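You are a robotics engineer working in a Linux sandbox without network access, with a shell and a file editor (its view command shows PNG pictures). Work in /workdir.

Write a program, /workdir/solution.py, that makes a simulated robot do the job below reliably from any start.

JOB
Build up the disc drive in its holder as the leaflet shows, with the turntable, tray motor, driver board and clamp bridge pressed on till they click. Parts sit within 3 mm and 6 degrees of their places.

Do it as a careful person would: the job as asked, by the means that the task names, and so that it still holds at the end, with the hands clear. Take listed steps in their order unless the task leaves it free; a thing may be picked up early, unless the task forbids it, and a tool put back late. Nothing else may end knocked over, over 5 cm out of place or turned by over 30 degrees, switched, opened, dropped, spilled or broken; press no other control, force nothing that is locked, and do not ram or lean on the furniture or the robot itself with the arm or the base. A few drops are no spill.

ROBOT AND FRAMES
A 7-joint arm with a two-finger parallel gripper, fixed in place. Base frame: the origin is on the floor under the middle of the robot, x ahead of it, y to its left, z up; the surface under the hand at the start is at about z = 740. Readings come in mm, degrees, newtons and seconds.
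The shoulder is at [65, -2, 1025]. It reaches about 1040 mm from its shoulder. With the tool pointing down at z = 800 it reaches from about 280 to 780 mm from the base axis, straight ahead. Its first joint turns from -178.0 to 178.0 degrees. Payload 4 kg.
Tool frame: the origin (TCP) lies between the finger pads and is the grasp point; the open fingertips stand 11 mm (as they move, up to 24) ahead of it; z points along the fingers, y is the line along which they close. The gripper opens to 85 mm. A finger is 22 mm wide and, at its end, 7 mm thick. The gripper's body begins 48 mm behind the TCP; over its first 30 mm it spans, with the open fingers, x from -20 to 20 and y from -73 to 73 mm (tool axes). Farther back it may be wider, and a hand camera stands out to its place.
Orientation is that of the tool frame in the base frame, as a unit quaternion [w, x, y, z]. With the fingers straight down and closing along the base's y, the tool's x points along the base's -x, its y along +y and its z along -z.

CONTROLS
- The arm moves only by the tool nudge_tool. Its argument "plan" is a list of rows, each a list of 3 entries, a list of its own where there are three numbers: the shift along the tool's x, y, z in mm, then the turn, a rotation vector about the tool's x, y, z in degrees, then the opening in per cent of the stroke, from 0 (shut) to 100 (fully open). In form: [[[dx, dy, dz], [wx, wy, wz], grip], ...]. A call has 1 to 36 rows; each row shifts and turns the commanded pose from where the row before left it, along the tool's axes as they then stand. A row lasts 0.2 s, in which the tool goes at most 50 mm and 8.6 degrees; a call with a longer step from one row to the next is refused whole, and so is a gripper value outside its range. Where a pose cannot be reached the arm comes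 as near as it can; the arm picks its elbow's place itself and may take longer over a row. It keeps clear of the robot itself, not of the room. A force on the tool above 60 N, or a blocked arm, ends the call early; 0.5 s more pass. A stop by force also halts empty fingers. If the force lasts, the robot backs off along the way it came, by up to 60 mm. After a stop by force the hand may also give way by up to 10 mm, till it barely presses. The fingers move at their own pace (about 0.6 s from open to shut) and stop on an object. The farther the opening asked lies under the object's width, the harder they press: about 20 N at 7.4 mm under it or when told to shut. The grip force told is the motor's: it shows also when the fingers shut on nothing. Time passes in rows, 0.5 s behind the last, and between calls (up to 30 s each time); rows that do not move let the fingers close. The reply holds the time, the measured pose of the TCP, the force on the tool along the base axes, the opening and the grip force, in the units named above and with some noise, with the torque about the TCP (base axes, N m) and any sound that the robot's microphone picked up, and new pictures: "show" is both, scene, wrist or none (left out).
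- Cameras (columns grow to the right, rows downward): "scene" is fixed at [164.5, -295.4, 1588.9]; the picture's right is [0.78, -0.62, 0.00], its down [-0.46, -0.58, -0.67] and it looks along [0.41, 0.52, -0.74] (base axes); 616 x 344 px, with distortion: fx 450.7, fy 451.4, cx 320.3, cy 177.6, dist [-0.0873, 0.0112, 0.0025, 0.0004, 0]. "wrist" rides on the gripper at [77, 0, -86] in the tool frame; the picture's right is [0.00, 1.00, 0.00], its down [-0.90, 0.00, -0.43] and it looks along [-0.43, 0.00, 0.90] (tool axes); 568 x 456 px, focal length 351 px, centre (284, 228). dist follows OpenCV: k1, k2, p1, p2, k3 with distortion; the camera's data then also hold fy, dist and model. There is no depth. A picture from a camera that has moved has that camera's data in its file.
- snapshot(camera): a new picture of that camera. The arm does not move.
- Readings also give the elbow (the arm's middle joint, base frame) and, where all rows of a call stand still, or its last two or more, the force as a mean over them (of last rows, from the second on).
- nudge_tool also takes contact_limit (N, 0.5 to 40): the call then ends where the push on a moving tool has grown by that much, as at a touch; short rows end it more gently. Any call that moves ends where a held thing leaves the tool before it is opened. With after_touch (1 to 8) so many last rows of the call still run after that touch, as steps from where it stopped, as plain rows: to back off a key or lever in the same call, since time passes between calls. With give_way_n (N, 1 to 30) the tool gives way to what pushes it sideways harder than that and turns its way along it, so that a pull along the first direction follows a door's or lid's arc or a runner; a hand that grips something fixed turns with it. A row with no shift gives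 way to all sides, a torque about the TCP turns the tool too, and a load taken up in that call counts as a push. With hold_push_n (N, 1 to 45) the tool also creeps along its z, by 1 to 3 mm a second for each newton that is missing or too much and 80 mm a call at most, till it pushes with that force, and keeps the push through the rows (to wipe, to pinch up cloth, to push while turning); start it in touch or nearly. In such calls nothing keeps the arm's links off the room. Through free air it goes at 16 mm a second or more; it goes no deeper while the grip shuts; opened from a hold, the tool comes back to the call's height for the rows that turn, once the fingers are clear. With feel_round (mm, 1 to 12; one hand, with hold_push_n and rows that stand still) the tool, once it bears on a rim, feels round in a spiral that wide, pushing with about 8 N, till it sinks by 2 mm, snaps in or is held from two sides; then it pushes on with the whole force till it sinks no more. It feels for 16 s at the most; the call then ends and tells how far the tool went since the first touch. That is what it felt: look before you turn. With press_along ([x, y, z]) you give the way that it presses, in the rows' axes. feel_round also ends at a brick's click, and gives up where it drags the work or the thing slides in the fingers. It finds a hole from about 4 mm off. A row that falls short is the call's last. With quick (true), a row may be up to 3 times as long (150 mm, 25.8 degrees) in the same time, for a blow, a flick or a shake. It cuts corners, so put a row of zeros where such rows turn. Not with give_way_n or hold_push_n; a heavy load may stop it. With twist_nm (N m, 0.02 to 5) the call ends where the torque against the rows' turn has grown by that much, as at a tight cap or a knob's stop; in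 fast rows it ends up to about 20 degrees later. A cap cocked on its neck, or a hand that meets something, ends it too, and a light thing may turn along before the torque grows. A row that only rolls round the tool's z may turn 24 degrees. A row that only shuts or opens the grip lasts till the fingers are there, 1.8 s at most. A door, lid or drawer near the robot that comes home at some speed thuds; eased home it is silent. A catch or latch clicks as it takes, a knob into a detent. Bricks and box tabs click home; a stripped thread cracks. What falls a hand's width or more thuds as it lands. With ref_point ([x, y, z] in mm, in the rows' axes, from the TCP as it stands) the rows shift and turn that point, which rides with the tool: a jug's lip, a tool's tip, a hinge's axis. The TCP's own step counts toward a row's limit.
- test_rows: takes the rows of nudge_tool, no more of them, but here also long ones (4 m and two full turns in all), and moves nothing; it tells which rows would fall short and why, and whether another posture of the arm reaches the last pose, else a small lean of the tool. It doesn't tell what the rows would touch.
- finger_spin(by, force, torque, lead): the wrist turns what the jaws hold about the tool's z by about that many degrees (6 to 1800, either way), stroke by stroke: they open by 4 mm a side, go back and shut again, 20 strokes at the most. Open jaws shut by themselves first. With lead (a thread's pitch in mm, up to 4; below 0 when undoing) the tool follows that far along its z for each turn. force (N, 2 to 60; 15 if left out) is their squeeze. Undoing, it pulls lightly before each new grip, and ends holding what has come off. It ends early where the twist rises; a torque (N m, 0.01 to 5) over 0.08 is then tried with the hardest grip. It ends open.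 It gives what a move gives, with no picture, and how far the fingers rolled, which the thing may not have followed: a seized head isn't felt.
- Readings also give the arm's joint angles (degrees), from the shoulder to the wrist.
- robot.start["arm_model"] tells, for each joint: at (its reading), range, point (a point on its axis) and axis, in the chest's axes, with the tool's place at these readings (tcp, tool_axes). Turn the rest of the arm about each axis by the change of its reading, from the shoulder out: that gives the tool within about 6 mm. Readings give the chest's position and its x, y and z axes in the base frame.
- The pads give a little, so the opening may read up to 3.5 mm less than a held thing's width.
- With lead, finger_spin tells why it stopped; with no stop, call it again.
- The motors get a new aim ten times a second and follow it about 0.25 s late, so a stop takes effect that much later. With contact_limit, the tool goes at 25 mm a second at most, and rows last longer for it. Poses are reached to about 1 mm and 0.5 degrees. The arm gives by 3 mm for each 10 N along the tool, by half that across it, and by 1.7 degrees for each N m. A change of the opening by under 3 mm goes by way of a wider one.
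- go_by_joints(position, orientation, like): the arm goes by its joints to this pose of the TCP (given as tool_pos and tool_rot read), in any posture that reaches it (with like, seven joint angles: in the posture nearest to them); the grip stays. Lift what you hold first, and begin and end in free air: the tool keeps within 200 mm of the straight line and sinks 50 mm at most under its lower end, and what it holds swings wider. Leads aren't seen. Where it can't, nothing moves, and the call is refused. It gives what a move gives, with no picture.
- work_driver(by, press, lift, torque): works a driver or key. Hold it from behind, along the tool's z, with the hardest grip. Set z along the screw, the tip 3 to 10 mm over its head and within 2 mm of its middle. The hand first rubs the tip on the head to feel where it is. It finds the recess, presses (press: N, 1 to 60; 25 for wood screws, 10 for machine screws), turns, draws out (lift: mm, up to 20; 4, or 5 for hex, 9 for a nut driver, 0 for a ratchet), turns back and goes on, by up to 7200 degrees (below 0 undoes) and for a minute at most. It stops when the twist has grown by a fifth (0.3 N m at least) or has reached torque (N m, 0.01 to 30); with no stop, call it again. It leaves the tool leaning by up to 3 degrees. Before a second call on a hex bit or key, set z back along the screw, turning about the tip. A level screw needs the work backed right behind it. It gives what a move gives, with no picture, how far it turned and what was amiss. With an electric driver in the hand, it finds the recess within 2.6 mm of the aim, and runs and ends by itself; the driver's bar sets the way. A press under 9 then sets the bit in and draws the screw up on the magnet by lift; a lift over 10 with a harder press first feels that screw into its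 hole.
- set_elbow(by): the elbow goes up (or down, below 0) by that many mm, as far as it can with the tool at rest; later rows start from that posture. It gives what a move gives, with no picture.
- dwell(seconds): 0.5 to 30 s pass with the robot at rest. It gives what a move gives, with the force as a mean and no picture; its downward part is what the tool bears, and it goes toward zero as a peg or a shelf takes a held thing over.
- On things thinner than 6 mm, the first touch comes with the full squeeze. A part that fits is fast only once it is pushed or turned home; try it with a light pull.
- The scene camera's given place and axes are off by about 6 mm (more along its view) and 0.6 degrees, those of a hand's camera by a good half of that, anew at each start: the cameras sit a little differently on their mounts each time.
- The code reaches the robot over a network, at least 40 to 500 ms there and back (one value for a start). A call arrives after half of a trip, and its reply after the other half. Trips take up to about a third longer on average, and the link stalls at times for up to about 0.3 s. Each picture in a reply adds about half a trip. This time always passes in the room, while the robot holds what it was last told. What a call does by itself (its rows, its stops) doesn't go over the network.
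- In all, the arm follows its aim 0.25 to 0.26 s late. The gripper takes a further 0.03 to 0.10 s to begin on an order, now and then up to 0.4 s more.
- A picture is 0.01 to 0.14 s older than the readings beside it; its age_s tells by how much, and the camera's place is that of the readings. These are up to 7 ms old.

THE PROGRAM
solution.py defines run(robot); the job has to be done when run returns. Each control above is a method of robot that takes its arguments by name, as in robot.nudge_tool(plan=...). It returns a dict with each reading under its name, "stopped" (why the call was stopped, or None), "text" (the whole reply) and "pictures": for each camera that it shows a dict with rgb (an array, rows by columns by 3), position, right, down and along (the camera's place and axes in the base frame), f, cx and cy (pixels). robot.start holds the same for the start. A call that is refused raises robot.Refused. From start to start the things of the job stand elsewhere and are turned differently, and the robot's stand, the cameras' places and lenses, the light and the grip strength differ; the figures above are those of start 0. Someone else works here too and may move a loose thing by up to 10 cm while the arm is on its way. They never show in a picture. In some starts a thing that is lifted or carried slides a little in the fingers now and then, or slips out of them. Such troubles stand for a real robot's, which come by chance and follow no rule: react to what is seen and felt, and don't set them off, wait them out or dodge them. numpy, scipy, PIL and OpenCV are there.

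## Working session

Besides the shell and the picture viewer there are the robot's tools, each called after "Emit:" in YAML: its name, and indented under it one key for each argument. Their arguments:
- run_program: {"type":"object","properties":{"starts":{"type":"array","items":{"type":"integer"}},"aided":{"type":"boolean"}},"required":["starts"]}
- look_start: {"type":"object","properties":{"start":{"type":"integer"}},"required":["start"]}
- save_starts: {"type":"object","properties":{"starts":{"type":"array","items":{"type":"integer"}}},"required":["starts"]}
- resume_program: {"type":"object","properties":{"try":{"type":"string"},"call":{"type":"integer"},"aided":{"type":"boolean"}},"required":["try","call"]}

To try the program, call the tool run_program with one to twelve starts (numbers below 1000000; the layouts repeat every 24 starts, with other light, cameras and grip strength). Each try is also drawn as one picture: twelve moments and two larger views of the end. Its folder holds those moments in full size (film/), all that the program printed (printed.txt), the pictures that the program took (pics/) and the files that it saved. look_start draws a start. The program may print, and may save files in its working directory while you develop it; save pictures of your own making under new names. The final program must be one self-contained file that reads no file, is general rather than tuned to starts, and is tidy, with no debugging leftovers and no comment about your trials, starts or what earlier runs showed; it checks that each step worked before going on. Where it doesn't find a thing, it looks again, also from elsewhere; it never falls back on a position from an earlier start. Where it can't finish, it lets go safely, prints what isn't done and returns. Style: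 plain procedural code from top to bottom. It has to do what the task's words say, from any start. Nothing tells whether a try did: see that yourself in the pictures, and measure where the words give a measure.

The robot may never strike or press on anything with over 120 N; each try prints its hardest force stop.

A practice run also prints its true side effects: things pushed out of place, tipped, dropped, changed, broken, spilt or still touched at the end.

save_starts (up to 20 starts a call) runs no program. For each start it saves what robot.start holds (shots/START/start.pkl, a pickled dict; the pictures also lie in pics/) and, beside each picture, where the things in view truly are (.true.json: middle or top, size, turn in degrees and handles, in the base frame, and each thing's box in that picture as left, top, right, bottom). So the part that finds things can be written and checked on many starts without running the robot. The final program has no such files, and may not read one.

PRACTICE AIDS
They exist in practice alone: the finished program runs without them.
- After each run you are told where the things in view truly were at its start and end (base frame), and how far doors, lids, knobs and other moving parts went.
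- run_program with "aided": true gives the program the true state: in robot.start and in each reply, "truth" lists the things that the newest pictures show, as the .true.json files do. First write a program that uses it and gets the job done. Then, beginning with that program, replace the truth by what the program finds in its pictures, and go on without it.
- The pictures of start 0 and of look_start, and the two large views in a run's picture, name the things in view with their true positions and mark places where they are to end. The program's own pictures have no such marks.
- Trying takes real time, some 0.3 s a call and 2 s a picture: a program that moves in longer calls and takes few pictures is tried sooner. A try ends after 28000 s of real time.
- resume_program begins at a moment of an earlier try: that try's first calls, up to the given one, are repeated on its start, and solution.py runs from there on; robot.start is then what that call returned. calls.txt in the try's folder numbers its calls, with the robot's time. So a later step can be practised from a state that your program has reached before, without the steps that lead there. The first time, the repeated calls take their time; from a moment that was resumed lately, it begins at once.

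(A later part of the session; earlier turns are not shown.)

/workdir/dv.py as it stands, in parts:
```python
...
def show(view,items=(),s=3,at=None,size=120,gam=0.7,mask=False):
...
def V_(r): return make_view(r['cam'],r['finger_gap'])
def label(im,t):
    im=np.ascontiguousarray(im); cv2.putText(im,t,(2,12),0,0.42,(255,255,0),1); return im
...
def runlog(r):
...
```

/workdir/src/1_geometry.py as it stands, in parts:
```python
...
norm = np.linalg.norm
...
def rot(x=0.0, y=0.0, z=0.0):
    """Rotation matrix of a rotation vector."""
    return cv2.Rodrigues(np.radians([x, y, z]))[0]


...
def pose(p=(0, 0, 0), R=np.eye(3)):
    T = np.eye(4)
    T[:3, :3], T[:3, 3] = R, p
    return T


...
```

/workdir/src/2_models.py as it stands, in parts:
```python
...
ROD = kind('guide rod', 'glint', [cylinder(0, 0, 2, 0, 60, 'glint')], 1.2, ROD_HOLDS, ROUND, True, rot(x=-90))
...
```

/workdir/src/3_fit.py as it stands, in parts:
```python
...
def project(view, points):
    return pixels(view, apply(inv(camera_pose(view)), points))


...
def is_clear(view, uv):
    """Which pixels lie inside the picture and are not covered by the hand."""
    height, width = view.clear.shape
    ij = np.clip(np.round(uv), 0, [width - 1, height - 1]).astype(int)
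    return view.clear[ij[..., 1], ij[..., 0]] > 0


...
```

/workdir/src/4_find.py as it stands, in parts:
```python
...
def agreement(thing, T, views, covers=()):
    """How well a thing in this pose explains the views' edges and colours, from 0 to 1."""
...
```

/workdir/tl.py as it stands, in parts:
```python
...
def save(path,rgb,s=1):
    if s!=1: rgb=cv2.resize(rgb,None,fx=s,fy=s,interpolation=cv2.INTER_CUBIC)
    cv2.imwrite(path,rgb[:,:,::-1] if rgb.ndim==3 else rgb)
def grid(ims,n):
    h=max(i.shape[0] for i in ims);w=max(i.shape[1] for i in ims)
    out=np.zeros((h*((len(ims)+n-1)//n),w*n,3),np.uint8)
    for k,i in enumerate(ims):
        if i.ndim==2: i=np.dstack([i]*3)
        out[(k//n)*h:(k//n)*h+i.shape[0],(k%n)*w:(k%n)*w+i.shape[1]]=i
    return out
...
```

Emit:
run_program:
  starts: [125,126,127,129,130,131,132,133]

```text
start 125: the program ran to its end; ended at 1326 s after 441 calls; force stops 0; side effects: none; picture: runs/035_start125/film.png
truly, at the start (base frame, mm): orange damper middle [610.0, 52.0, 753.0], turned -98.0 degrees; orange damper middle [700.0, 246.0, 745.0], turned -90.0 degrees; blue damper middle [781.0, -95.0, 745.0], turned -11.0 degrees; blue damper middle [689.0, -80.0, 745.0], turned -23.0 degrees; motor deck middle [523.0, 430.0, 764.0], turned 166.0 degrees; guide rod middle [584.0, -118.0, 742.0], turned 137.0 degrees; guide rod middle [339.0, 98.0, 742.0], turned 40.0 degrees; laser sled middle [371.0, -59.0, 748.0], turned 119.0 degrees; large gear middle [336.0, 139.0, 746.0], turned -32.0 degrees; double gear middle [409.0, 122.0, 749.0], turned 164.0 degrees; disc clamper middle [655.0, 66.0, 757.0], turned -25.0 degrees; turntable middle [785.0, 7.0, 746.0], turned 152.0 degrees; tray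 motor middle [502.0, 157.0, 754.0], turned 63.0 degrees; driver board middle [686.0, 2.0, 762.0], turned -89.0 degrees; clamp bridge middle [630.0, 500.0, 762.0], turned -78.0 degrees; parts board middle [600.0, 57.0, 751.0], turned -89.0 degrees
truly, at the end (base frame, mm): motor deck middle [594.0, 249.0, 768.0], turned -90.0 degrees; guide rod middle [614.0, 232.0, 767.0], turned -91.0 degrees; guide rod middle [614.0, 266.0, 767.0], turned 90.0 degrees; laser sled middle [615.0, 249.0, 771.0], turned -90.0 degrees; large gear middle [512.0, 220.0, 754.0], turned -42.0 degrees; double gear middle [512.0, 247.0, 757.0], turned -126.0 degrees; disc clamper middle [566.0, 250.0, 795.0], turned -74.0 degrees; turntable middle [566.0, 249.0, 777.0], turned -88.0 degrees; tray motor middle [512.0, 269.0, 758.0], turned -144.0 degrees; driver board middle [512.0, 295.0, 762.0], turned -90.0 degrees; clamp bridge middle [566.0, 250.0, 792.0], turned -90.0 degrees; drive frame middle [570.0, 250.0, 770.0], turned -90.0 degrees; parts board middle [600.0, 57.0, 751.0], turned -89.0 degrees; parts board middle [566.0, 486.0, 749.0], turned -78.0 degrees; disc drive leaflet middle [850.0, 266.0, 873.0], turned -88.0 degrees; white plug middle [516.0, -142.0, 746.0], turned 90.0 degrees
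Trying again: the fingers met something on the way down
Trying again: a move ended early (stopped in row 21: the held thing left the tool; the commanded pose is now the measured one)
Trying again: the turntable has turned in the fingers
The drive is built up.

start 126: the program ran to its end; ended at 1004 s after 359 calls; force stops 0; side effects: none; picture: runs/035_start126/film.png
truly, at the start (base frame, mm): orange damper middle [864.0, 39.0, 745.0], turned -85.0 degrees; orange damper middle [574.0, 56.0, 753.0], turned 37.0 degrees; blue damper middle [413.0, 131.0, 745.0], turned -49.0 degrees; blue damper middle [445.0, 238.0, 745.0], turned -28.0 degrees; motor deck middle [507.0, 427.0, 764.0], turned 70.0 degrees; laser sled middle [432.0, 0.0, 748.0], turned -162.0 degrees; large gear middle [702.0, 226.0, 746.0], turned -13.0 degrees; double gear middle [745.0, 59.0, 749.0], turned 127.0 degrees; disc clamper middle [630.0, 85.0, 757.0], turned -84.0 degrees; turntable middle [673.0, -102.0, 746.0], turned -89.0 degrees; tray motor middle [435.0, 282.0, 750.0], turned 92.0 degrees; driver board middle [680.0, -12.0, 762.0], turned -90.0 degrees; clamp bridge middle [616.0, 456.0, 762.0], turned -100.0 degrees; white plug middle [516.0, -142.0, 746.0], turned 90.0 degrees; red plug middle [475.0, -156.0, 746.0], turned 90.0 degrees; green plug middle [557.0, -152.0, 746.0], turned 90.0 degrees
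truly, at the end (base frame, mm): motor deck middle [594.0, 251.0, 768.0], turned -90.0 degrees; guide rod middle [614.0, 234.0, 767.0], turned -90.0 degrees; guide rod middle [614.0, 268.0, 767.0], turned 90.0 degrees; laser sled middle [614.0, 251.0, 771.0], turned -90.0 degrees; large gear middle [513.0, 221.0, 754.0], turned -3.0 degrees; double gear middle [512.0, 247.0, 757.0], turned -143.0 degrees; disc clamper middle [567.0, 250.0, 795.0], turned -93.0 degrees; tray motor middle [512.0, 270.0, 758.0], turned 113.0 degrees; driver board middle [512.0, 295.0, 762.0], turned -89.0 degrees; clamp bridge middle [566.0, 251.0, 792.0], turned -90.0 degrees; drive frame middle [570.0, 251.0, 770.0], turned -90.0 degrees; parts board middle [595.0, 45.0, 751.0], turned -90.0 degrees; parts board middle [552.0, 467.0, 749.0], turned -100.0 degrees; disc drive leaflet middle [860.0, 318.0, 873.0], turned -85.0 degrees; white plug middle [516.0, -142.0, 746.0], turned 90.0 degrees; orange plug middle [598.0, -140.0, 746.0], turned 90.0 degrees
Trying again: the fingers met something on the way down
The drive is built up.

start 127: the program ran to its end; ended at 1088 s after 410 calls; force stops 0; side effects: none; picture: runs/035_start127/film.png
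truly, at the start (base frame, mm): orange damper middle [441.0, -11.0, 745.0], turned -41.0 degrees; orange damper middle [618.0, -177.0, 745.0], turned 11.0 degrees; blue damper middle [655.0, -249.0, 745.0], turned -10.0 degrees; blue damper middle [789.0, -79.0, 745.0], turned 16.0 degrees; motor deck middle [534.0, 395.0, 764.0], turned 113.0 degrees; guide rod middle [752.0, 23.0, 742.0], turned -31.0 degrees; guide rod middle [544.0, -67.0, 750.0], turned 178.0 degrees; laser sled middle [415.0, 48.0, 748.0], turned 79.0 degrees; large gear middle [521.0, -154.0, 753.0], turned 29.0 degrees; double gear middle [368.0, 210.0, 749.0], turned 60.0 degrees; disc clamper middle [749.0, 157.0, 749.0], turned -68.0 degrees; turntable middle [522.0, 44.0, 752.0], turned -179.0 degrees; tray motor middle [697.0, 139.0, 750.0], turned -160.0 degrees; driver board middle [680.0, -112.0, 762.0], turned -90.0 degrees; clamp bridge middle [693.0, 347.0, 762.0], turned -91.0 degrees; drive frame middle [570.0, 150.0, 770.0], turned -90.0 degrees
truly, at the end (base frame, mm): motor deck middle [595.0, 150.0, 768.0], turned -90.0 degrees; guide rod middle [615.0, 167.0, 767.0], turned -90.0 degrees; guide rod middle [615.0, 133.0, 767.0], turned -90.0 degrees; laser sled middle [615.0, 150.0, 771.0], turned -89.0 degrees; large gear middle [512.0, 120.0, 754.0], turned 162.0 degrees; double gear middle [512.0, 147.0, 757.0], turned 81.0 degrees; disc clamper middle [566.0, 150.0, 795.0], turned -109.0 degrees; tray motor middle [512.0, 169.0, 758.0], turned -80.0 degrees; driver board middle [512.0, 195.0, 762.0], turned -90.0 degrees; clamp bridge middle [566.0, 150.0, 792.0], turned -90.0 degrees; drive frame middle [570.0, 150.0, 770.0], turned -90.0 degrees; parts board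 middle [595.0, -55.0, 751.0], turned -90.0 degrees; parts board middle [628.0, 348.0, 749.0], turned -91.0 degrees; white plug middle [516.0, -242.0, 746.0], turned 90.0 degrees; orange plug middle [598.0, -240.0, 746.0], turned 90.0 degrees; red plug middle [475.0, -256.0, 746.0], turned 90.0 degrees
Trying again: the fingers met something on the way down
Trying again: the large gear is not between the fingers
The drive is built up.

start 129: the program ran to its end; ended at 821 s after 250 calls; force stops 0; side effects: none; picture: runs/035_start129/film.png
truly, at the start (base frame, mm): orange damper middle [474.0, 201.0, 745.0], turned -123.0 degrees; orange damper middle [755.0, 194.0, 745.0], turned -56.0 degrees; blue damper middle [688.0, -7.0, 753.0], turned 81.0 degrees; blue damper middle [657.0, 53.0, 747.0], turned 180.0 degrees; motor deck middle [431.0, 394.0, 754.0], turned 144.0 degrees; guide rod middle [654.0, -182.0, 742.0], turned -95.0 degrees; guide rod middle [514.0, -97.0, 742.0], turned -172.0 degrees; laser sled middle [402.0, 27.0, 748.0], turned 95.0 degrees; large gear middle [411.0, -61.0, 746.0], turned 70.0 degrees; double gear middle [845.0, -178.0, 749.0], turned -135.0 degrees; disc clamper middle [457.0, 42.0, 749.0], turned -109.0 degrees; turntable middle [774.0, 84.0, 746.0], turned 112.0 degrees; tray motor middle [413.0, 88.0, 750.0], turned -4.0 degrees; driver board middle [730.0, -112.0, 762.0], turned -90.0 degrees; clamp bridge middle [643.0, 326.0, 762.0], turned -111.0 degrees; parts board middle [583.0, 349.0, 749.0], turned -111.0 degrees
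truly, at the end (base frame, mm): motor deck middle [645.0, 151.0, 768.0], turned -90.0 degrees; guide rod middle [665.0, 168.0, 767.0], turned -90.0 degrees; guide rod middle [519.0, -96.0, 742.0], turned 7.0 degrees; laser sled middle [402.0, 27.0, 748.0], turned 95.0 degrees; large gear middle [411.0, -61.0, 746.0], turned 70.0 degrees; double gear middle [845.0, -178.0, 749.0], turned -135.0 degrees; disc clamper middle [457.0, 42.0, 749.0], turned -109.0 degrees; turntable middle [774.0, 84.0, 746.0], turned 112.0 degrees; tray motor middle [413.0, 88.0, 750.0], turned -4.0 degrees; driver board middle [730.0, -112.0, 762.0], turned -90.0 degrees; clamp bridge middle [643.0, 326.0, 762.0], turned -111.0 degrees; drive frame middle [620.0, 150.0, 770.0], turned -90.0 degrees; parts board middle [645.0, -55.0, 751.0], turned -90.0 degrees; parts board middle [583.0, 349.0, 749.0], turned -111.0 degrees; disc drive leaflet middle [936.0, 114.0, 873.0], turned -90.0 degrees; white plug middle [566.0, -242.0, 746.0], turned 90.0 degrees
Trying again: the guide rod is not between the fingers
Stopped, because no guide rod was found. Not built in: guide rod, laser sled, turntable, large gear, tray motor, double gear, driver board, clamp bridge, disc clamper.

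start 130: the program ran to its end; ended at 1008 s after 374 calls; force stops 0; side effects: none; picture: runs/035_start130/film.png
truly, at the start (base frame, mm): orange damper middle [449.0, 184.0, 745.0], turned 35.0 degrees; orange damper middle [725.0, 260.0, 745.0], turned -16.0 degrees; blue damper middle [448.0, -92.0, 745.0], turned -94.0 degrees; blue damper middle [701.0, 179.0, 745.0], turned -169.0 degrees; motor deck middle [455.0, 469.0, 754.0], turned -30.0 degrees; guide rod middle [749.0, 173.0, 742.0], turned -173.0 degrees; guide rod middle [620.0, 14.0, 750.0], turned 156.0 degrees; laser sled middle [605.0, -63.0, 752.0], turned -22.0 degrees; large gear middle [368.0, 256.0, 746.0], turned 90.0 degrees; double gear middle [416.0, 130.0, 749.0], turned 114.0 degrees; disc clamper middle [425.0, -10.0, 749.0], turned 3.0 degrees; turntable middle [396.0, -111.0, 746.0], turned 53.0 degrees; tray motor middle [735.0, 115.0, 750.0], turned 96.0 degrees; driver board middle [680.0, -12.0, 762.0], turned -90.0 degrees; clamp bridge middle [688.0, 455.0, 762.0], turned -105.0 degrees; parts board middle [595.0, 45.0, 751.0], turned -90.0 degrees
truly, at the end (base frame, mm): motor deck middle [594.0, 251.0, 768.0], turned -90.0 degrees; guide rod middle [614.0, 268.0, 767.0], turned 90.0 degrees; guide rod middle [614.0, 234.0, 767.0], turned 90.0 degrees; laser sled middle [615.0, 251.0, 771.0], turned -90.0 degrees; large gear middle [512.0, 221.0, 754.0], turned 71.0 degrees; double gear middle [512.0, 247.0, 757.0], turned -176.0 degrees; disc clamper middle [566.0, 250.0, 795.0], turned 3.0 degrees; tray motor middle [512.0, 270.0, 758.0], turned -172.0 degrees; driver board middle [512.0, 295.0, 762.0], turned -90.0 degrees; clamp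 bridge middle [566.0, 250.0, 792.0], turned -90.0 degrees; drive frame middle [570.0, 251.0, 770.0], turned -90.0 degrees; parts board middle [595.0, 45.0, 751.0], turned -90.0 degrees; parts board middle [625.0, 472.0, 749.0], turned -105.0 degrees; disc drive leaflet middle [885.0, 211.0, 873.0], turned -91.0 degrees; white plug middle [516.0, -142.0, 746.0], turned 90.0 degrees; orange plug middle [598.0, -140.0, 746.0], turned 90.0 degrees
Trying again: the blue damper is no longer where it was seen
The drive is built up.

start 131: the program ran to its end; ended at 1140 s after 386 calls; force stops 0; side effects: none; picture: runs/035_start131/film.png
truly, at the start (base frame, mm): orange damper middle [787.0, -141.0, 745.0], turned 35.0 degrees; orange damper middle [791.0, 181.0, 745.0], turned -98.0 degrees; blue damper middle [492.0, 201.0, 745.0], turned 31.0 degrees; blue damper middle [534.0, 99.0, 749.0], turned 60.0 degrees; motor deck middle [540.0, 416.0, 767.0], turned 47.0 degrees; guide rod middle [536.0, -3.0, 750.0], turned -91.0 degrees; guide rod middle [600.0, -153.0, 742.0], turned 46.0 degrees; laser sled middle [616.0, -55.0, 755.0], turned -172.0 degrees; large gear middle [843.0, 36.0, 746.0], turned -130.0 degrees; double gear middle [713.0, -17.0, 757.0], turned 97.0 degrees; disc clamper middle [693.0, -123.0, 749.0], turned -15.0 degrees; turntable middle [637.0, 99.0, 751.0], turned -17.0 degrees; tray motor middle [528.0, -84.0, 757.0], turned -28.0 degrees; driver board middle [730.0, -62.0, 762.0], turned -90.0 degrees; clamp bridge middle [639.0, 378.0, 762.0], turned -123.0 degrees; drive frame middle [620.0, 200.0, 770.0], turned -90.0 degrees
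truly, at the end (base frame, mm): motor deck middle [644.0, 200.0, 768.0], turned -90.0 degrees; guide rod middle [664.0, 183.0, 767.0], turned -90.0 degrees; guide rod middle [664.0, 217.0, 767.0], turned 90.0 degrees; laser sled middle [663.0, 200.0, 771.0], turned -90.0 degrees; large gear middle [561.0, 170.0, 754.0], turned -109.0 degrees; double gear middle [562.0, 198.0, 757.0], turned -83.0 degrees; disc clamper middle [616.0, 201.0, 795.0], turned 65.0 degrees; tray motor middle [562.0, 220.0, 758.0], turned 72.0 degrees; driver board middle [562.0, 245.0, 762.0], turned -90.0 degrees; clamp bridge middle [616.0, 201.0, 792.0], turned -90.0 degrees; drive frame middle [620.0, 201.0, 770.0], turned -90.0 degrees; parts board middle [644.0, -5.0, 751.0], turned -90.0 degrees; parts board middle [585.0, 414.0, 749.0], turned -123.0 degrees; white plug middle [566.0, -192.0, 746.0], turned 90.0 degrees; orange plug middle [648.0, -190.0, 746.0], turned 90.0 degrees; disc drive leaflet middle [932.0, 294.0, 873.0], turned -92.0 degrees
The drive is built up.

start 132: the program ran to its end; ended at 950 s after 380 calls; force stops 0; side effects: none; picture: runs/035_start132/film.png
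truly, at the start (base frame, mm): orange damper middle [403.0, 167.0, 745.0], turned 129.0 degrees; orange damper middle [431.0, -137.0, 745.0], turned 29.0 degrees; blue damper middle [437.0, 322.0, 745.0], turned 115.0 degrees; blue damper middle [768.0, -84.0, 745.0], turned -175.0 degrees; motor deck middle [574.0, 416.0, 759.0], turned -127.0 degrees; guide rod middle [744.0, -50.0, 742.0], turned -157.0 degrees; guide rod middle [733.0, -187.0, 742.0], turned 102.0 degrees; laser sled middle [422.0, 39.0, 748.0], turned 139.0 degrees; large gear middle [728.0, 92.0, 746.0], turned 71.0 degrees; double gear middle [638.0, -18.0, 757.0], turned 57.0 degrees; disc clamper middle [655.0, -198.0, 749.0], turned 50.0 degrees; turntable middle [398.0, -222.0, 746.0], turned -77.0 degrees; tray motor middle [497.0, 21.0, 757.0], turned -75.0 degrees; driver board middle [680.0, -112.0, 762.0], turned -90.0 degrees; clamp bridge middle [683.0, 332.0, 762.0], turned -85.0 degrees; red plug middle [475.0, -256.0, 746.0], turned 90.0 degrees
truly, at the end (base frame, mm): motor deck middle [594.0, 149.0, 768.0], turned -90.0 degrees; guide rod middle [614.0, 132.0, 767.0], turned -90.0 degrees; guide rod middle [614.0, 167.0, 767.0], turned 90.0 degrees; laser sled middle [613.0, 150.0, 771.0], turned -90.0 degrees; large gear middle [511.0, 120.0, 754.0], turned 72.0 degrees; double gear middle [512.0, 147.0, 757.0], turned -162.0 degrees; disc clamper middle [566.0, 150.0, 795.0], turned 40.0 degrees; turntable middle [566.0, 150.0, 777.0], turned -37.0 degrees; tray motor middle [512.0, 170.0, 758.0], turned 17.0 degrees; driver board middle [512.0, 195.0, 762.0], turned -89.0 degrees; clamp bridge middle [566.0, 150.0, 792.0], turned -90.0 degrees; drive frame middle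 [570.0, 150.0, 770.0], turned -90.0 degrees; parts board middle [595.0, -55.0, 751.0], turned -90.0 degrees; parts board middle [618.0, 327.0, 749.0], turned -85.0 degrees; disc drive leaflet middle [879.0, 167.0, 873.0], turned -91.0 degrees; white plug middle [516.0, -242.0, 746.0], turned 90.0 degrees
Trying again: the blue damper is no longer where it was seen
The drive is built up.

start 133: the program ran to its end; ended at 966 s after 245 calls; force stops 0; side effects: none; picture: runs/035_start133/film.png
truly, at the start (base frame, mm): orange damper middle [494.0, 180.0, 745.0], turned -93.0 degrees; orange damper middle [763.0, -126.0, 745.0], turned -37.0 degrees; blue damper middle [838.0, 115.0, 747.0], turned -12.0 degrees; blue damper middle [662.0, -117.0, 745.0], turned 89.0 degrees; motor deck middle [594.0, 481.0, 761.0], turned -6.0 degrees; guide rod middle [715.0, -173.0, 742.0], turned -12.0 degrees; guide rod middle [504.0, 3.0, 742.0], turned 175.0 degrees; laser sled middle [538.0, -167.0, 748.0], turned 98.0 degrees; large gear middle [788.0, 289.0, 746.0], turned 88.0 degrees; disc clamper middle [721.0, 35.0, 757.0], turned 60.0 degrees; tray motor middle [633.0, 16.0, 757.0], turned 63.0 degrees; driver board middle [803.0, -47.0, 762.0], turned -91.0 degrees; clamp bridge middle [754.0, 442.0, 762.0], turned -81.0 degrees; red plug middle [575.0, -206.0, 746.0], turned 90.0 degrees; white plug middle [616.0, -192.0, 746.0], turned 90.0 degrees; green plug middle [657.0, -202.0, 746.0], turned 90.0 degrees
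truly, at the end (base frame, mm): motor deck middle [694.0, 200.0, 768.0], turned -90.0 degrees; guide rod middle [715.0, -173.0, 742.0], turned -12.0 degrees; guide rod middle [715.0, 217.0, 767.0], turned 90.0 degrees; laser sled middle [538.0, -167.0, 748.0], turned 98.0 degrees; large gear middle [788.0, 289.0, 746.0], turned 88.0 degrees; double gear middle [536.0, 274.0, 749.0], turned 76.0 degrees; disc clamper middle [721.0, 35.0, 757.0], turned 60.0 degrees; turntable middle [455.0, 95.0, 746.0], turned -28.0 degrees; tray motor middle [633.0, 16.0, 757.0], turned 63.0 degrees; driver board middle [803.0, -47.0, 762.0], turned -91.0 degrees; clamp bridge middle [754.0, 442.0, 762.0], turned -81.0 degrees; drive frame middle [670.0, 200.0, 770.0], turned -90.0 degrees; parts board middle [719.0, 12.0, 751.0], turned -91.0 degrees; parts board middle [690.0, 433.0, 749.0], turned -81.0 degrees; disc drive leaflet middle [978.0, 165.0, 873.0], turned -90.0 degrees; white plug middle [616.0, -192.0, 746.0], turned 90.0 degrees
Stopped, because no guide rod was found. Not built in: guide rod, laser sled, turntable, large gear, tray motor, double gear, driver board, clamp bridge, disc clamper.
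```

```bash
cd /workdir; tail -12 runs/035_start129/say.txt | cut -c1-170; echo; tail -8 runs/035_start133/say.txt | cut -c1-170; sed -n '/^# ----.*/,$p' src/4_find.py | head -300
```

```text
165:505/174 lowered [-0.21  0.64  0.1 ] [-0.5, 0.2, 1.6]
168:512/174 seated True
168:512/175 ---- checkpoint 6 310572 228916
171:518/176 deck [0.29 1.1  0.  ]
174:546/227 guide rod 0.58 [514.3  -97.36 741.9 ] tilt 0.00 cost 12.14 True 4 1.60 0 (-82.02 [15.85  2.22 -0.  ]) (-0.02 [ 0.01 16.04 -0.  ])
175:580/227 before grip 0.17
180:587/227 down True [-0.23 -0.06  0.72]
182:590/227 shut 3.60 [1.3, 0.0, 3.3]
182:590/227 in hand 3.60 0.47 [-0.   0.3  0. ]
183:592/227    >> stopped in row 4: the held thing left the tool; the commanded pose is now the measured one
183:592/227 MISHAP the guide rod is not between the fingers
246:794/362 TROUBLE no guide rod was found

159:548/180 shut 4.20 [-1.2, -1.2, 4.7]
159:548/180 in hand 4.20 0.63 [0.   0.16 0.  ]
161:556/181 in hand 4.20 0.70 [-0.   -0.06 -0.  ]
164:561/181 lowered [-0.12  0.2  -0.3 ] [-0.9, -0.6, 0.7]
167:569/181 seated True
167:569/181 ---- checkpoint 6 307240 227640
170:576/182 deck [ 0.5   0.09 -0.  ]
241:949/424 TROUBLE no guide rod was found
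# ---------------------------------------------------------------- finding things

# Ranges of warmth, greenness and lightness: logarithms, measured against the table's colour.
COLOURS = {'table': ((-0.07, 0.08), (-0.03, 0.03), (-0.9, 0.35)),
           'black': ((0.24, 0.40), (-0.08, -0.01), (-4.0, -0.25)),
           'grey': ((0.31, 0.35), (-0.04, -0.01), (-0.3, 0.45)),
           'metal': ((0.24, 0.33), (-0.07, -0.035), (-0.2, 1.2)),
           'white': ((0.38, 0.44), (-0.06, -0.01), (0.1, 1.2)),
           'olive': ((0.46, 0.58), (-0.02, 0.05), (-0.8, 1.2)),
           'orange': ((1.0, 1.3), (-0.2, 0.08), (-1.5, 0.7)),
           'yellow': ((0.8, 1.3), (0.1, 0.35), (-1.2, 0.8)),
           'green': ((0.2, 0.5), (0.15, 1.2), (-1.9, 0.2)),
           'blue': ((-0.9, -0.3), (-0.12, 0.1), (-1.6, 0.6)),
           'glint': ((0.08, 0.38), (-0.07, 0.0), (-0.8, 1.2))}
COLOUR_SLACK = (0.03, 0.02, 0.15)
TABLE_LOW, TABLE_HIGH = np.array([270.0, -360.0]), np.array([980.0, 660.0])
CONVINCING = 0.65
TILT_RINGS = ((0, 1), (25, 6), (50, 8), (90, 12), (135, 8), (180, 1))


def shades(rgb):
    red, green, blue = np.moveaxis(np.log(rgb + 2), -1, 0)
    return np.stack([red - blue, green - (red + blue) / 2, (red + green + blue) / 3], -1)


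def toned_down(values):
    """Shades with very strong warm or cool colours brought back to a common strength."""
    excess = values[..., :1] - np.clip(values[..., :1], -0.9, 1.3)
    return values - excess * np.float32([1, 0, 0]) - abs(excess) * np.float32([0, 0.37, -0.33])


def table_shade(views):
    """The table's colour: the commonest one among the cooler half of all pixels."""
    values = np.vstack([shades(image_of(view)[view.clear > 0][::20]) for view in views])
    values = values[values[:, 0] < np.median(values[:, 0])]
    counts, bounds = np.histogram(values[:, 0], np.arange(-1, 1, 0.02))
    return np.median(values[abs(values[:, 0] - bounds[counts.argmax()] - 0.01) < 0.04], 0)


def colour_likeness(image, colour):
    """How well each pixel has this colour, from 0 to 1.

    A glint must also stand out from what is round it; glare may hide any of the light colours.
    """
    values = toned_down(shades(image) - state.table_shade)
    table = (abs(values[..., 0]) < 0.06) & (values[..., 2] > -0.8)
    if table.mean() > 0.03:
        values[..., 2] -= np.median(values[table, 2])
    excess = (values - np.clip(values, *np.float32(COLOURS[colour]).T)) / np.float32(COLOUR_SLACK)
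    match = np.exp(-np.square(excess).sum(2))
    if colour == 'glint':
        round_about = shades(np.float32(cv2.medianBlur(np.uint8(image), 19)))
        warmer, _, lighter = np.moveaxis(shades(image) - round_about, -1, 0)
        grain = cv2.GaussianBlur(abs(lighter - cv2.GaussianBlur(lighter, (0, 0), 1.5)), (0, 0), 1.2)
        match *= np.clip(4 * abs(warmer) + 4 * np.maximum(lighter, 0) + 12 * grain - 0.2, 0, 1)
    elif colour in ('metal', 'olive', 'white'):
        match[image.max(2) > 243] = 0.6
    return match


@lru_cache(16)
def colour_map(view, colour):
    """The likeness to a colour where the view is clear. It is kept with the view, in a byte for each pixel."""
    if colour not in view.maps:
        view.maps[colour] = np.uint8(255.9 * colour_likeness(image_of(view), colour))
    return view.maps[colour] * view.clear / np.float32(255)


def change_map(view, before, size):
    """How much each pixel differs from an earlier view from nearly the same place, from 0 to 255.

    What is much wider than `size` pixels is taken for a shadow.
    """
    uv = np.stack(np.meshgrid(*map(np.arange, view.clear.shape[::-1])), -1)
    uv = project(before, on_level(view, uv, state.table_z + 20))
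    new, old = (shades(cv2.GaussianBlur(image, (0, 0), 0.8) + 8)
                for image in (image_of(view), sample(image_of(before), uv)))
    new -= cv2.medianBlur(np.uint8(np.clip(128 + 200 * (new - old), 0, 255)), 2 * size + 1) / 200 - 0.64
    excess = (new - np.clip(new, cv2.erode(old, None), cv2.dilate(old, None))) / (0.06, 0.04, 0.08)
    return np.uint8(255.9 * (1 - np.exp(-np.square(excess).sum(2))) * is_clear(before, uv))


def make_grid(low, high, cell):
    xy = np.stack(np.meshgrid(*(np.float32(np.arange(low[k], high[k], cell)) for k in (0, 1))), -1)
    return Record(low=np.float64(xy[0, 0]), cell=cell, xy=xy)


def onto_grid(view, image, grid, z):
    """What a picture shows on a level grid at height z."""
    M = inv(camera_pose(view))[:3] @ [[grid.cell, 0, grid.low[0]], [0, grid.cell, grid.low[1]], [0, 0, z], [0, 0, 1]]
    K = np.array([[view.focal, 0, view.centre[0]], [0, view.focal, view.centre[1]], [0, 0, 1]])
    return cv2.warpPerspective(image, K @ M, grid.xy.shape[1::-1], flags=cv2.INTER_LINEAR | cv2.WARP_INVERSE_MAP)


def colour_on_grid(views, colour, grid, z):
    """The mean of the views' colour maps on a level grid."""
    seen = sum(onto_grid(view, np.float32(view.clear), grid, z) for view in views)
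    return sum(onto_grid(view, colour_map(view, colour), grid, z) for view in views) / (seen + 0.2)


def from_above(model, T, grid):
    """The height of a model over each cell of a grid (-inf where it is not), and the shape on top there."""
    heights, shapes = np.full(grid.xy.shape[:2], -np.inf, np.float32), np.full(grid.xy.shape[:2], -1, np.int8)
    corners = apply(T, model.corners)[:, :2]
    near = ((grid.xy >= corners.min(0)) & (grid.xy <= corners.max(0))).all(2)
    depth = cast(model, apply(inv(T), np.c_[grid.xy[near], np.full(near.sum(), 2000)]), -T[2, :3])
    heights[near], shapes[near] = 2000 - depth.min(1), depth.argmin(1)
    return heights, np.where(heights > -np.inf, shapes, -1)


def on_grid(grid, values, points):
    """The values of the cells under points."""
    i, j = (((points[..., k] - grid.low[k]) / grid.cell + 0.5).astype(int) for k in (0, 1))
    return values.reshape(-1, *values.shape[2:]).take(j * values.shape[1] + i, 0, mode='clip')


def bare_ground():
    """A height map of the empty table. `tall` is to hold what the travelling hand must keep away from."""
    ground = make_grid(TABLE_LOW - 100, TABLE_HIGH + 150, 1.0)
    ground.heights = ground.least = ground.tall = np.full(ground.xy.shape[:2], state.table_z, np.float32)
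    return ground


def add_to_ground(thing):
    """Enters a thing that stays where it is into the height map."""
    ground = state.ground
    ground.heights = np.maximum(ground.heights, from_above(thing.kind.model, thing.T, ground)[0])
    ground.least, ground.most = cv2.erode(ground.heights, np.ones((4, 4))), cv2.dilate(ground.heights, np.ones((4, 4)))


def resting(thing, T, shifts=np.zeros((1, 3))):
    """How plausible it is, from 0 to 1, that a loose thing lies so: not in the ground, nor far over it."""
    model = thing.model
    points = apply(T, np.vstack([model.points[::1 + len(model.points) // 60], model.flanks[::3, :3]]))
    points[len(points) - len(model.flanks[::3]):, 2] -= model.flanks[::3, 3] * np.hypot(*T[:2, 2])
    points = points + shifts[:, None]
    sunk = (on_grid(state.ground, state.ground.least, points) - points[..., 2]).max(1)
    afloat = (points[..., 2] - on_grid(state.ground, state.ground.most, points)).min(1)
    sunk, afloat = np.maximum([sunk, afloat], 1) - 1
    return np.exp(-(sunk / 2.5) ** 2) * (0.6 + 0.4 * np.exp(-(afloat / 2) ** 2))


def templates(thing, cell):
    """Weights for the colours of a resting thing seen from above; and the heights of its mark and its middle."""
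    model = thing.model
    T = pose(-thing.lying @ model.middle, thing.lying)
    corners = apply(T, model.corners)
    border = int(np.ceil(max(4, corners[:, :2].min() / -12) / cell))
    half = cell * (np.ceil(norm(corners[:, :2], axis=1).max() / cell) + border + 7 * (thing is ROD))
    grid = make_grid((-half, -half), (half + cell / 2,) * 2, cell)
    heights, shapes = from_above(model, T, grid)
    colours = np.array(model.colours + [None])[shapes]
    weights = {c: (colours == c) / np.sqrt((colours == c).sum()) for c in set(colours.flat) - {None}}
    weights[thing.colour] *= 2
    total = sum(w.sum() for w in weights.values())
    ring = (cv2.dilate(np.uint8(shapes >= 0), np.ones((2 * border + 1,) * 2)) > 0) & (shapes < 0)
    ring = ring / ring.sum()
    if thing is ROD:
        past_ends = (abs(grid.xy[..., 0]) < 2) & (abs(grid.xy[..., 1]) > 33)
        ring += 0.7 * past_ends / past_ends.sum()
    weights[thing.colour] -= weights[thing.colour].sum() * ring
    mark = np.median(heights[colours == thing.colour])
    return {c: np.float32(w / total) for c, w in weights.items()}, mark - corners[:, 2].min(), -corners[:, 2].min()


def in_frame(xy):
    """Which points of the table lie within the drive frame."""
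    return (abs((xy - state.frame.T[:2, 3]) @ state.frame.T[:2, :2]) < (64, 86)).all(-1)


def candidates(thing, views, low, high, levels, count):
    """The likeliest places of a thing by its colours, as poses of its middle.

    The deck's edges look much like rods, so in the frame only a change can show one.
    """
    grid = make_grid(low, high, 1.4 if thing is ROD else max(thing.step, 2.0))
    weights, mark, middle = templates(thing, grid.cell)
    size = len(weights[thing.colour])
    turn = 360 if len(thing.turns) == 1 else 180 if len(thing.turns) == 2 or thing is ROD else 1
    best, where = np.zeros(grid.xy.shape[:2], np.float32), np.zeros(grid.xy.shape[:2] + (2,))
    floor = on_grid(state.ground, state.ground.least, grid.xy)
    for level in levels:
        maps = {c: colour_on_grid(views, c, grid, state.table_z + level + mark) for c in weights}
        for yaw in np.arange(0, turn, 6 if thing is ROD else 10):
            M = cv2.getRotationMatrix2D((size // 2, size // 2), -yaw, 1)
            score = sum(cv2.filter2D(maps[c], -1, cv2.warpAffine(w, M, (size, size)), borderType=cv2.BORDER_CONSTANT)
                        for c, w in weights.items())
            score *= floor < state.table_z + level + 4
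            where[score > best] = level, yaw
            best = np.maximum(best, score)
    best[on_grid(state.ground, state.ground.tall, grid.xy) > state.table_z + 25] = 0
    if thing is ROD and not views[0].shows_change:
        best[in_frame(grid.xy)] = 0
    found = []
    while len(found) < count and best.max() > 0.04:
        at = np.unravel_index(best.argmax(), best.shape)
        found.append(pose((*grid.xy[at], state.table_z + where[at][0] + middle), rot(z=where[at][1])))
        best[norm(grid.xy - grid.xy[at], axis=2) < np.clip(0.3 * size * grid.cell, 12, 20 if thing.holds else 60)] = 0
    return found


def attitudes(thing, T):
    """Ways a part may lie, as turns (base axes) from the level pose T."""
    if thing is ROD:
        return [rot(z=yaw) @ rot(*tilt * np.cross(UP, T[:3, 2])) for yaw in (-3, 0, 3) for tilt in (0, -11, 11)]
    rings = TILT_RINGS[:4] if thing.reversible else TILT_RINGS if thing.turns is ROUND else ((0, 1), (13, 6))
    tilts = [rot(*rot(z=360 * k / n) @ [tilt, 0, 0]) for tilt, n in rings for k in range(n)]
    return [R @ rot(z=yaw) for R in tilts for yaw in ((0, 180) if len(thing.turns) == 1 else (0,))]


def showing(views, point, count=4):
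    """The nearest views that show a point."""
    views = [view for view in views if is_clear(view, project(view, point))]
    return sorted(views, key=lambda view: norm(view.given[:3, 3] - point))[:count]


def colour_samples(thing, T, view, covers=()):
    """Pixels by the colour that they should have; under None, those round the thing."""
    corners = project(view, apply(T, thing.model.corners))
    middle, size, turn = cv2.minAreaRect(np.float32(np.clip(corners, -200, 800)))
    spread = np.mgrid[-0.5:0.5:26j, -0.5:0.5:26j].reshape(2, -1).T * np.add(size, 8)
    uv, shapes = shapes_at(thing.model, T, view, middle + spread @ rot(z=turn)[:2, :2].T, covers)
    colours = np.array([c or 'any' for c in thing.model.colours] + [None])[shapes]
    return {c: uv[colours == c] for c in set(colours) - {'any'}}


def rod_likeness(T, view):
    """How much a view shows a thin, sparkling bar here, with the same ground on both sides and free ends."""
    middle = apply(T, ROD.model.middle)
    side = unit(np.cross(T[:3, 2], camera_pose(view)[:3, 3] - middle))
    along, across = np.meshgrid(np.arange(-44, 45.0), np.arange(-6, 6.1, 0.75))
    uv = project(view, middle + along[..., None] * T[:3, 2] + across[..., None] * side)
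    strip = shades(sample(image_of(view), uv)) * [10, 10, 5]
    clear = is_clear(view, uv).all(0)
    on_rod = clear & (abs(along[0]) < 28)
    if on_rod.sum() < 20:
        return 0.0
    uneven = norm(strip[1] - strip[-2], axis=1)
    apart = np.minimum(norm(strip - strip[1], axis=2), norm(strip - strip[-2], axis=2))
    ridge = np.clip(apart[6:11].max(0), 0, 1) / (1 + uneven ** 2)
    goes_on = np.clip(np.maximum(apart.max(0), uneven) - 0.3, 0, 1) * clear
    ends = sorted(np.median(goes_on[sign * along[0] > 33]) for sign in SIDES)
    sparkle = np.median(abs(np.diff(strip[6:11, on_rod, 2], 2)).max(0))
    darker = np.median((strip[[1, -2], :, 2].min(0) - strip[6:11, :, 2].min(0))[on_rod])
    return (np.mean(ridge[on_rod]) * (1 - 0.7 * ends[0]) * (1 - 0.3 * ends[1])
            * np.clip(sparkle / 0.25, 0.3, 1) * np.clip(2 - darker, 0, 1))


def gleam(T, views):
    """How much more it glints on a rod in this pose than beside it and past its ends."""
    total = 0.0
    for view in views:
        side = unit(np.cross(T[:3, 2], camera_pose(view)[:3, 3] - T[:3, 3]))
        along, across = np.meshgrid(np.arange(-7.5, 68), [-4, -3, -1.2, 0, 1.2, 3, 4])
        uv = project(view, T[:3, 3] + along[..., None] * T[:3, 2] + across[..., None] * side)
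        glint = sample(colour_map(view, 'glint'), uv)
        ridge = (glint[2:5].mean(0) - glint[[0, 1, 5, 6]].mean(0)) * is_clear(view, uv[3])
        total += ridge[8:-8].sum() - ridge[:8].sum() - ridge[-8:].sum()
    return total / 60 / max(len(views), 1)


def fit_rod(T, views, freedom):
    """Moves a rod to where it gleams most; freedom: rows of a shift and a turn (base axes) that it may make."""
    best = gleam(T, views)
    for size in (4, 2, 2, 1, 1, 0.5, 0.5, 0.25):
        for change in size * np.vstack([freedom, np.negative(freedom)]):
            other = shifted(turned(ROD, T, rot(*change[3:])), change[:3])
            if gleam(other, views) > best:
                T, best = other, gleam(other, views)
    return T


def colour_match(thing, T, view, covers):
    """How well the pixels on a thing have its colours, and those round it have not."""
    match = {c: sample(colour_map(view, c or thing.colour), uv[None]).mean()
             for c, uv in colour_samples(thing, T, view, covers).items()}
    spill = match.pop(None, 0)
    return np.sqrt(match[thing.colour] * np.mean(list(match.values()))) * (1 - spill) if thing.colour in match else 0.0


def agreement(thing, T, views, covers=()):
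    """How well a thing in this pose explains the views' edges and colours, from 0 to 1."""
    scores, counts = [0], [10]
    for view in views:
        support, count = edge_support(thing.model, T, view, covers)
        if count and thing is ROD:
            shine = max(gleam(T, [view]), 0)
            scores.append(shine if view.shows_change else rod_likeness(T, view) * np.sqrt(shine))
        elif count:
            scores.append(support * colour_match(thing, T, view, covers))
        counts += [count] * bool(count)
    return float(np.average(scores, weights=counts))


def best_shift(thing, T, views, radius, covers=(), loose=False):
    """Shifts a pose by up to `radius` (along x, y, z) to where edges and colours agree most; gives score and pose."""
    shifts = np.mgrid[-1:1:15j, -1:1:15j, -1:1:9j].reshape(3, -1).T * radius
    middle = apply(T, thing.model.middle)
    total = 0.1 - 1e-4 * np.square(shifts).sum(1)
    for view in views:
```

```bash
cd /workdir && sed -n '300,440p' src/4_find.py; export OMP_NUM_THREADS=1 OPENBLAS_NUM_THREADS=1; cat > t47.py <<'P'
from dv import *
ims=[]
for r,p,yaw,c0 in (('035_start129',(519,-96,742.),7,183),('035_start133',(715,-173,742.),-12,170)):
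    L=runlog(r); p=np.array(p); T=pose(p,rot(z=yaw)@rot(y=90))@pose(-ROD.model.middle)
    V=[(e['call'],V_(e)) for e in L if 'cam' in e and e['tag']!='hand' and e['call']>c0]
    V=[(c,v) for c,v in V if is_clear(v,project(v,p))]
    V=sorted(V,key=lambda cv:norm(cv[1].given[:3,3]-p))
    print([(c,int(norm(v.given[:3,3]-p)),round(agreement(ROD,T,[v]),2)) for c,v in V])
    for c,v in V[:4]: ims.append(label(show(v,s=2.5,at=p,size=120),'%s %d'%(r[-3:],c)))
save('v/a.png',grid(ims,4))
P
python t47.py
```

```text
    for view in views:
        offsets = np.round(project(view, middle + shifts) - project(view, middle)).astype(int)
        reach = min(abs(offsets).max(), 40)
        scores = shift_scores(view, *visible_edges(thing.model, T, view, covers)[1:], reach)
        groups = [(c or thing.colour, uv[::1 + len(uv) // 120], 0.4 if c == thing.colour else 0.15 if c else -0.4)
                  for c, uv in colour_samples(thing, T, view, covers).items()]
        if thing is ROD:
            past_ends = np.outer(np.r_[-14:-3, 64:75], UP)
            groups.append(('glint', project(view, apply(T, past_ends)), -0.3))
        for colour, uv, weight in groups:
            scores += shifted_sums(colour_map(view, colour), uv, np.full(len(uv), weight / len(uv)), reach)
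        total += scores[tuple(np.clip(offsets, -reach, reach).T[::-1] + reach)]
    if loose:
        total *= resting(thing, T, shifts)
    return total.max(), shifted(T, shifts[total.argmax()])


def middle_of(part):
    return apply(part.T, part.kind.model.middle)


def turned(thing, T, R):
    """A pose turned by R (base axes) about the thing's middle."""
    middle = apply(T, thing.model.middle)
    return pose(middle, R) @ shifted(T, -middle)


def levelled(thing, T):
    """The pose without tilt, on the ground that lies under the thing's middle."""
    axis = T[:3, 2] if thing is ROD else T[:3, :3] @ thing.lying[2]
    T = turned(thing, T, rot(*turn_onto(axis, axis * [1, 1, 0] if thing is ROD else UP)))
    floor = on_grid(state.ground, state.ground.least, apply(T, thing.model.middle))
    return shifted(T, UP * (floor - apply(T, thing.model.points)[:, 2].min()))


def not_sunk(thing, T):
    """The pose raised as far as the thing would reach into the ground."""
    points = apply(T, thing.model.points)
    return shifted(T, UP * np.clip((on_grid(state.ground, state.ground.least, points) - points[:, 2]).max(), 0, 1.5))


def fit_loose(thing, T, views, level=False):
    """A loose part fitted to the edges, free to tilt or kept level."""
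    if thing is ROD:
        along, side = T[:3, 2], unit(np.cross(UP, T[:3, 2]))
        freedom = [(*side, 0, 0, 0), (0, 0, 0, 0, 0, 2), (*along, 0, 0, 0), (0, 0, 1, 0, 0, 0), (0, 0, 0, *2 * side)]
        T = fit_rod(T, views, freedom[:3] if level else freedom)
    else:
        slack = (3, 3, 0.01, 0.01, 0.01, 15) if level else (3, 3, 3, 15, 15, 15)
        reaches = (8, 6, 4, 3, 2, 2, 1.5) if thing.step >= 2 else (4, 3, 2, 2, 1.5)
        T = fit(thing.model, T, views, reaches, slack, covers=state.covers)
    score = agreement(thing, T, views, state.covers) * resting(thing, T)[0]
    return Record(kind=thing, T=T, score=score * (1.2 if level else 1))


def best_of(thing, guesses, views, radius, count):
    """Fits the most promising guesses at a loose part, and the best one once more as lying level."""
    ranked = [best_shift(thing, T, views, (radius,) * 3, state.covers, True) for T in guesses]
    ranked.sort(key=lambda guess: -guess[0])
    best = max((fit_loose(thing, T, views) for _, T in ranked[:count]), key=lambda part: part.score)
    T = best_shift(thing, levelled(thing, best.T), views, (4, 4, 0), state.covers)[1]
    return max(best, fit_loose(thing, T, views, level=True), key=lambda part: part.score)


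def polish(part, views):
    """Tries other attitudes, and then poses round the best one, until none explains the views better."""
    thing = part.kind
    angle = 150 / norm(np.ptp(thing.model.corners, axis=0)) + 4
    level = levelled(thing, part.T)
    guesses = [turned(thing, level, R) for R in attitudes(thing, level)]
    for first in (True, False, False, False):
        other = best_of(thing, guesses, views, 7 if first else 4, 18)
        if other.score > part.score + 0.005:
            part = other
        elif not first:
            break
        guesses = [turned(thing, part.T, rot(*a * axis)) for a in (angle, -angle) for axis in np.eye(3)]
    return part


def find_parts(thing, views, low, high, levels, count, taken):
    """Possible parts of one kind within a rectangle and away from the points taken, the best first."""
    found = []
    for place in candidates(thing, views, low, high, levels, count):
        T = place @ pose(R=thing.lying) @ pose(-thing.model.middle)
        near = showing(views, place[:3, 3])
        turns = attitudes(thing, T)
        for tried in ([R for R in turns if R[2, 2] > 0.999], turns):
            part = best_of(thing, [turned(thing, T, R) for R in tried], near, 7, 3)
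            if all(norm(middle_of(part) - point) > 8 for point in taken):
                if part.score > CONVINCING:
                    return [part]
                taken = [*taken, middle_of(part)] if tried is turns else taken
                found += [part] * (tried is turns)
    return sorted(found, key=lambda part: -part.score)


def right_way_round(thing, T, views):
    """A pose or its half turn, whichever has more of its edges in the views."""
    def support(T):
        shares, counts = np.transpose([edge_support(thing.model, T, view) for view in views])
        return shares @ counts / (counts.sum() + 1)
    return max(T, T @ pose(R=rot(z=180)), key=support)


def find_fixture(thing, views, low, high, others=()):
    """The best fit of something large that stands level on the table, apart from the others."""
    found = [Record(kind=thing, T=np.eye(4), score=0.0)]
    places = candidates(thing, views, low, high, (0,), 8)
    slack = (30, 30, 0.01, 0.001, 0.001, 10)
    for place in [T for T in places if all(norm(T[:2, 3] - other.T[:2, 3]) > 120 for other in others)][:2]:
        for turn in (0, 180):
            T = place @ pose(R=rot(z=turn)) @ pose(-thing.model.middle)
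            near = sorted(views, key=lambda view: -is_clear(view, project(view, apply(T, thing.model.points))).sum())
            T = fit(thing.model, T, near[:4], (24, 14, 7, 7, 5, 4, 3), slack)
            T = fit(thing.model, right_way_round(thing, T, near[:8]), near[:4], (3, 2), slack)
            found.append(Record(kind=thing, T=T, score=agreement(thing, T, near[:4])))
    return max(found, key=lambda fixture: fixture.score)


def find_leaflet(views, low, high):
    """The leaflet leans back from its foot: the long near side of the largest white patch."""
    grid = make_grid(low, high, 2.0)
    white = np.uint8(colour_on_grid(views, 'white', grid, state.table_z) > 0.35)
    white = cv2.morphologyEx(white, cv2.MORPH_OPEN, np.ones((3, 3)))
    patches = cv2.findContours(white, cv2.RETR_EXTERNAL, cv2.CHAIN_APPROX_SIMPLE)[0]
    if not patches or cv2.contourArea(max(patches, key=cv2.contourArea)) < 1500:
        return []
    hull = cv2.convexHull(max(patches, key=cv2.contourArea))
    corners = grid.low + grid.cell * cv2.approxPolyDP(hull, 3, True)[:, 0]
    a, b = max(zip(corners, np.roll(corners, -1, 0)), key=lambda side: side[0][1] - side[1][1])
    return [Record(kind=LEAFLET, T=pose((*(a + b) / 2, state.table_z), rot(z=heading(b - a)) @ LEAFLET.lying))]


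[(245, 199, 0.0), (189, 206, 0.0), (246, 208, 0.0), (244, 209, 0.0), (188, 214, 0.0), (190, 219, 0.0), (233, 321, 0.0), (210, 324, 0.0), (232, 331, 0.0), (204, 333, 0.0), (234, 337, 0.0), (208, 338, 0.0), (223, 338, 0.0), (206, 341, 0.0), (235, 344, 0.0), (225, 346, 0.0), (219, 357, 0.0), (212, 364, 0.0), (203, 372, 0.0), (221, 376, 0.0), (194, 378, 0.0), (198, 390, 0.01), (231, 392, 0.0)]
[(228, 200, 0.0), (199, 200, 0.02), (172, 201, 0.0), (200, 215, 0.0), (198, 215, 0.01), (173, 216, 0.0), (229, 217, 0.01), (171, 218, 0.02), (227, 218, 0.0), (176, 254, 0.04), (203, 257, 0.03), (232, 258, 0.0), (238, 295, 0.02), (237, 310, 0.02), (226, 321, 0.01), (197, 322, 0.0), (217, 330, 0.01), (196, 340, 0.0), (188, 352, 0.01), (225, 359, 0.0), (189, 371, 0.02), (218, 375, 0.01)]
```

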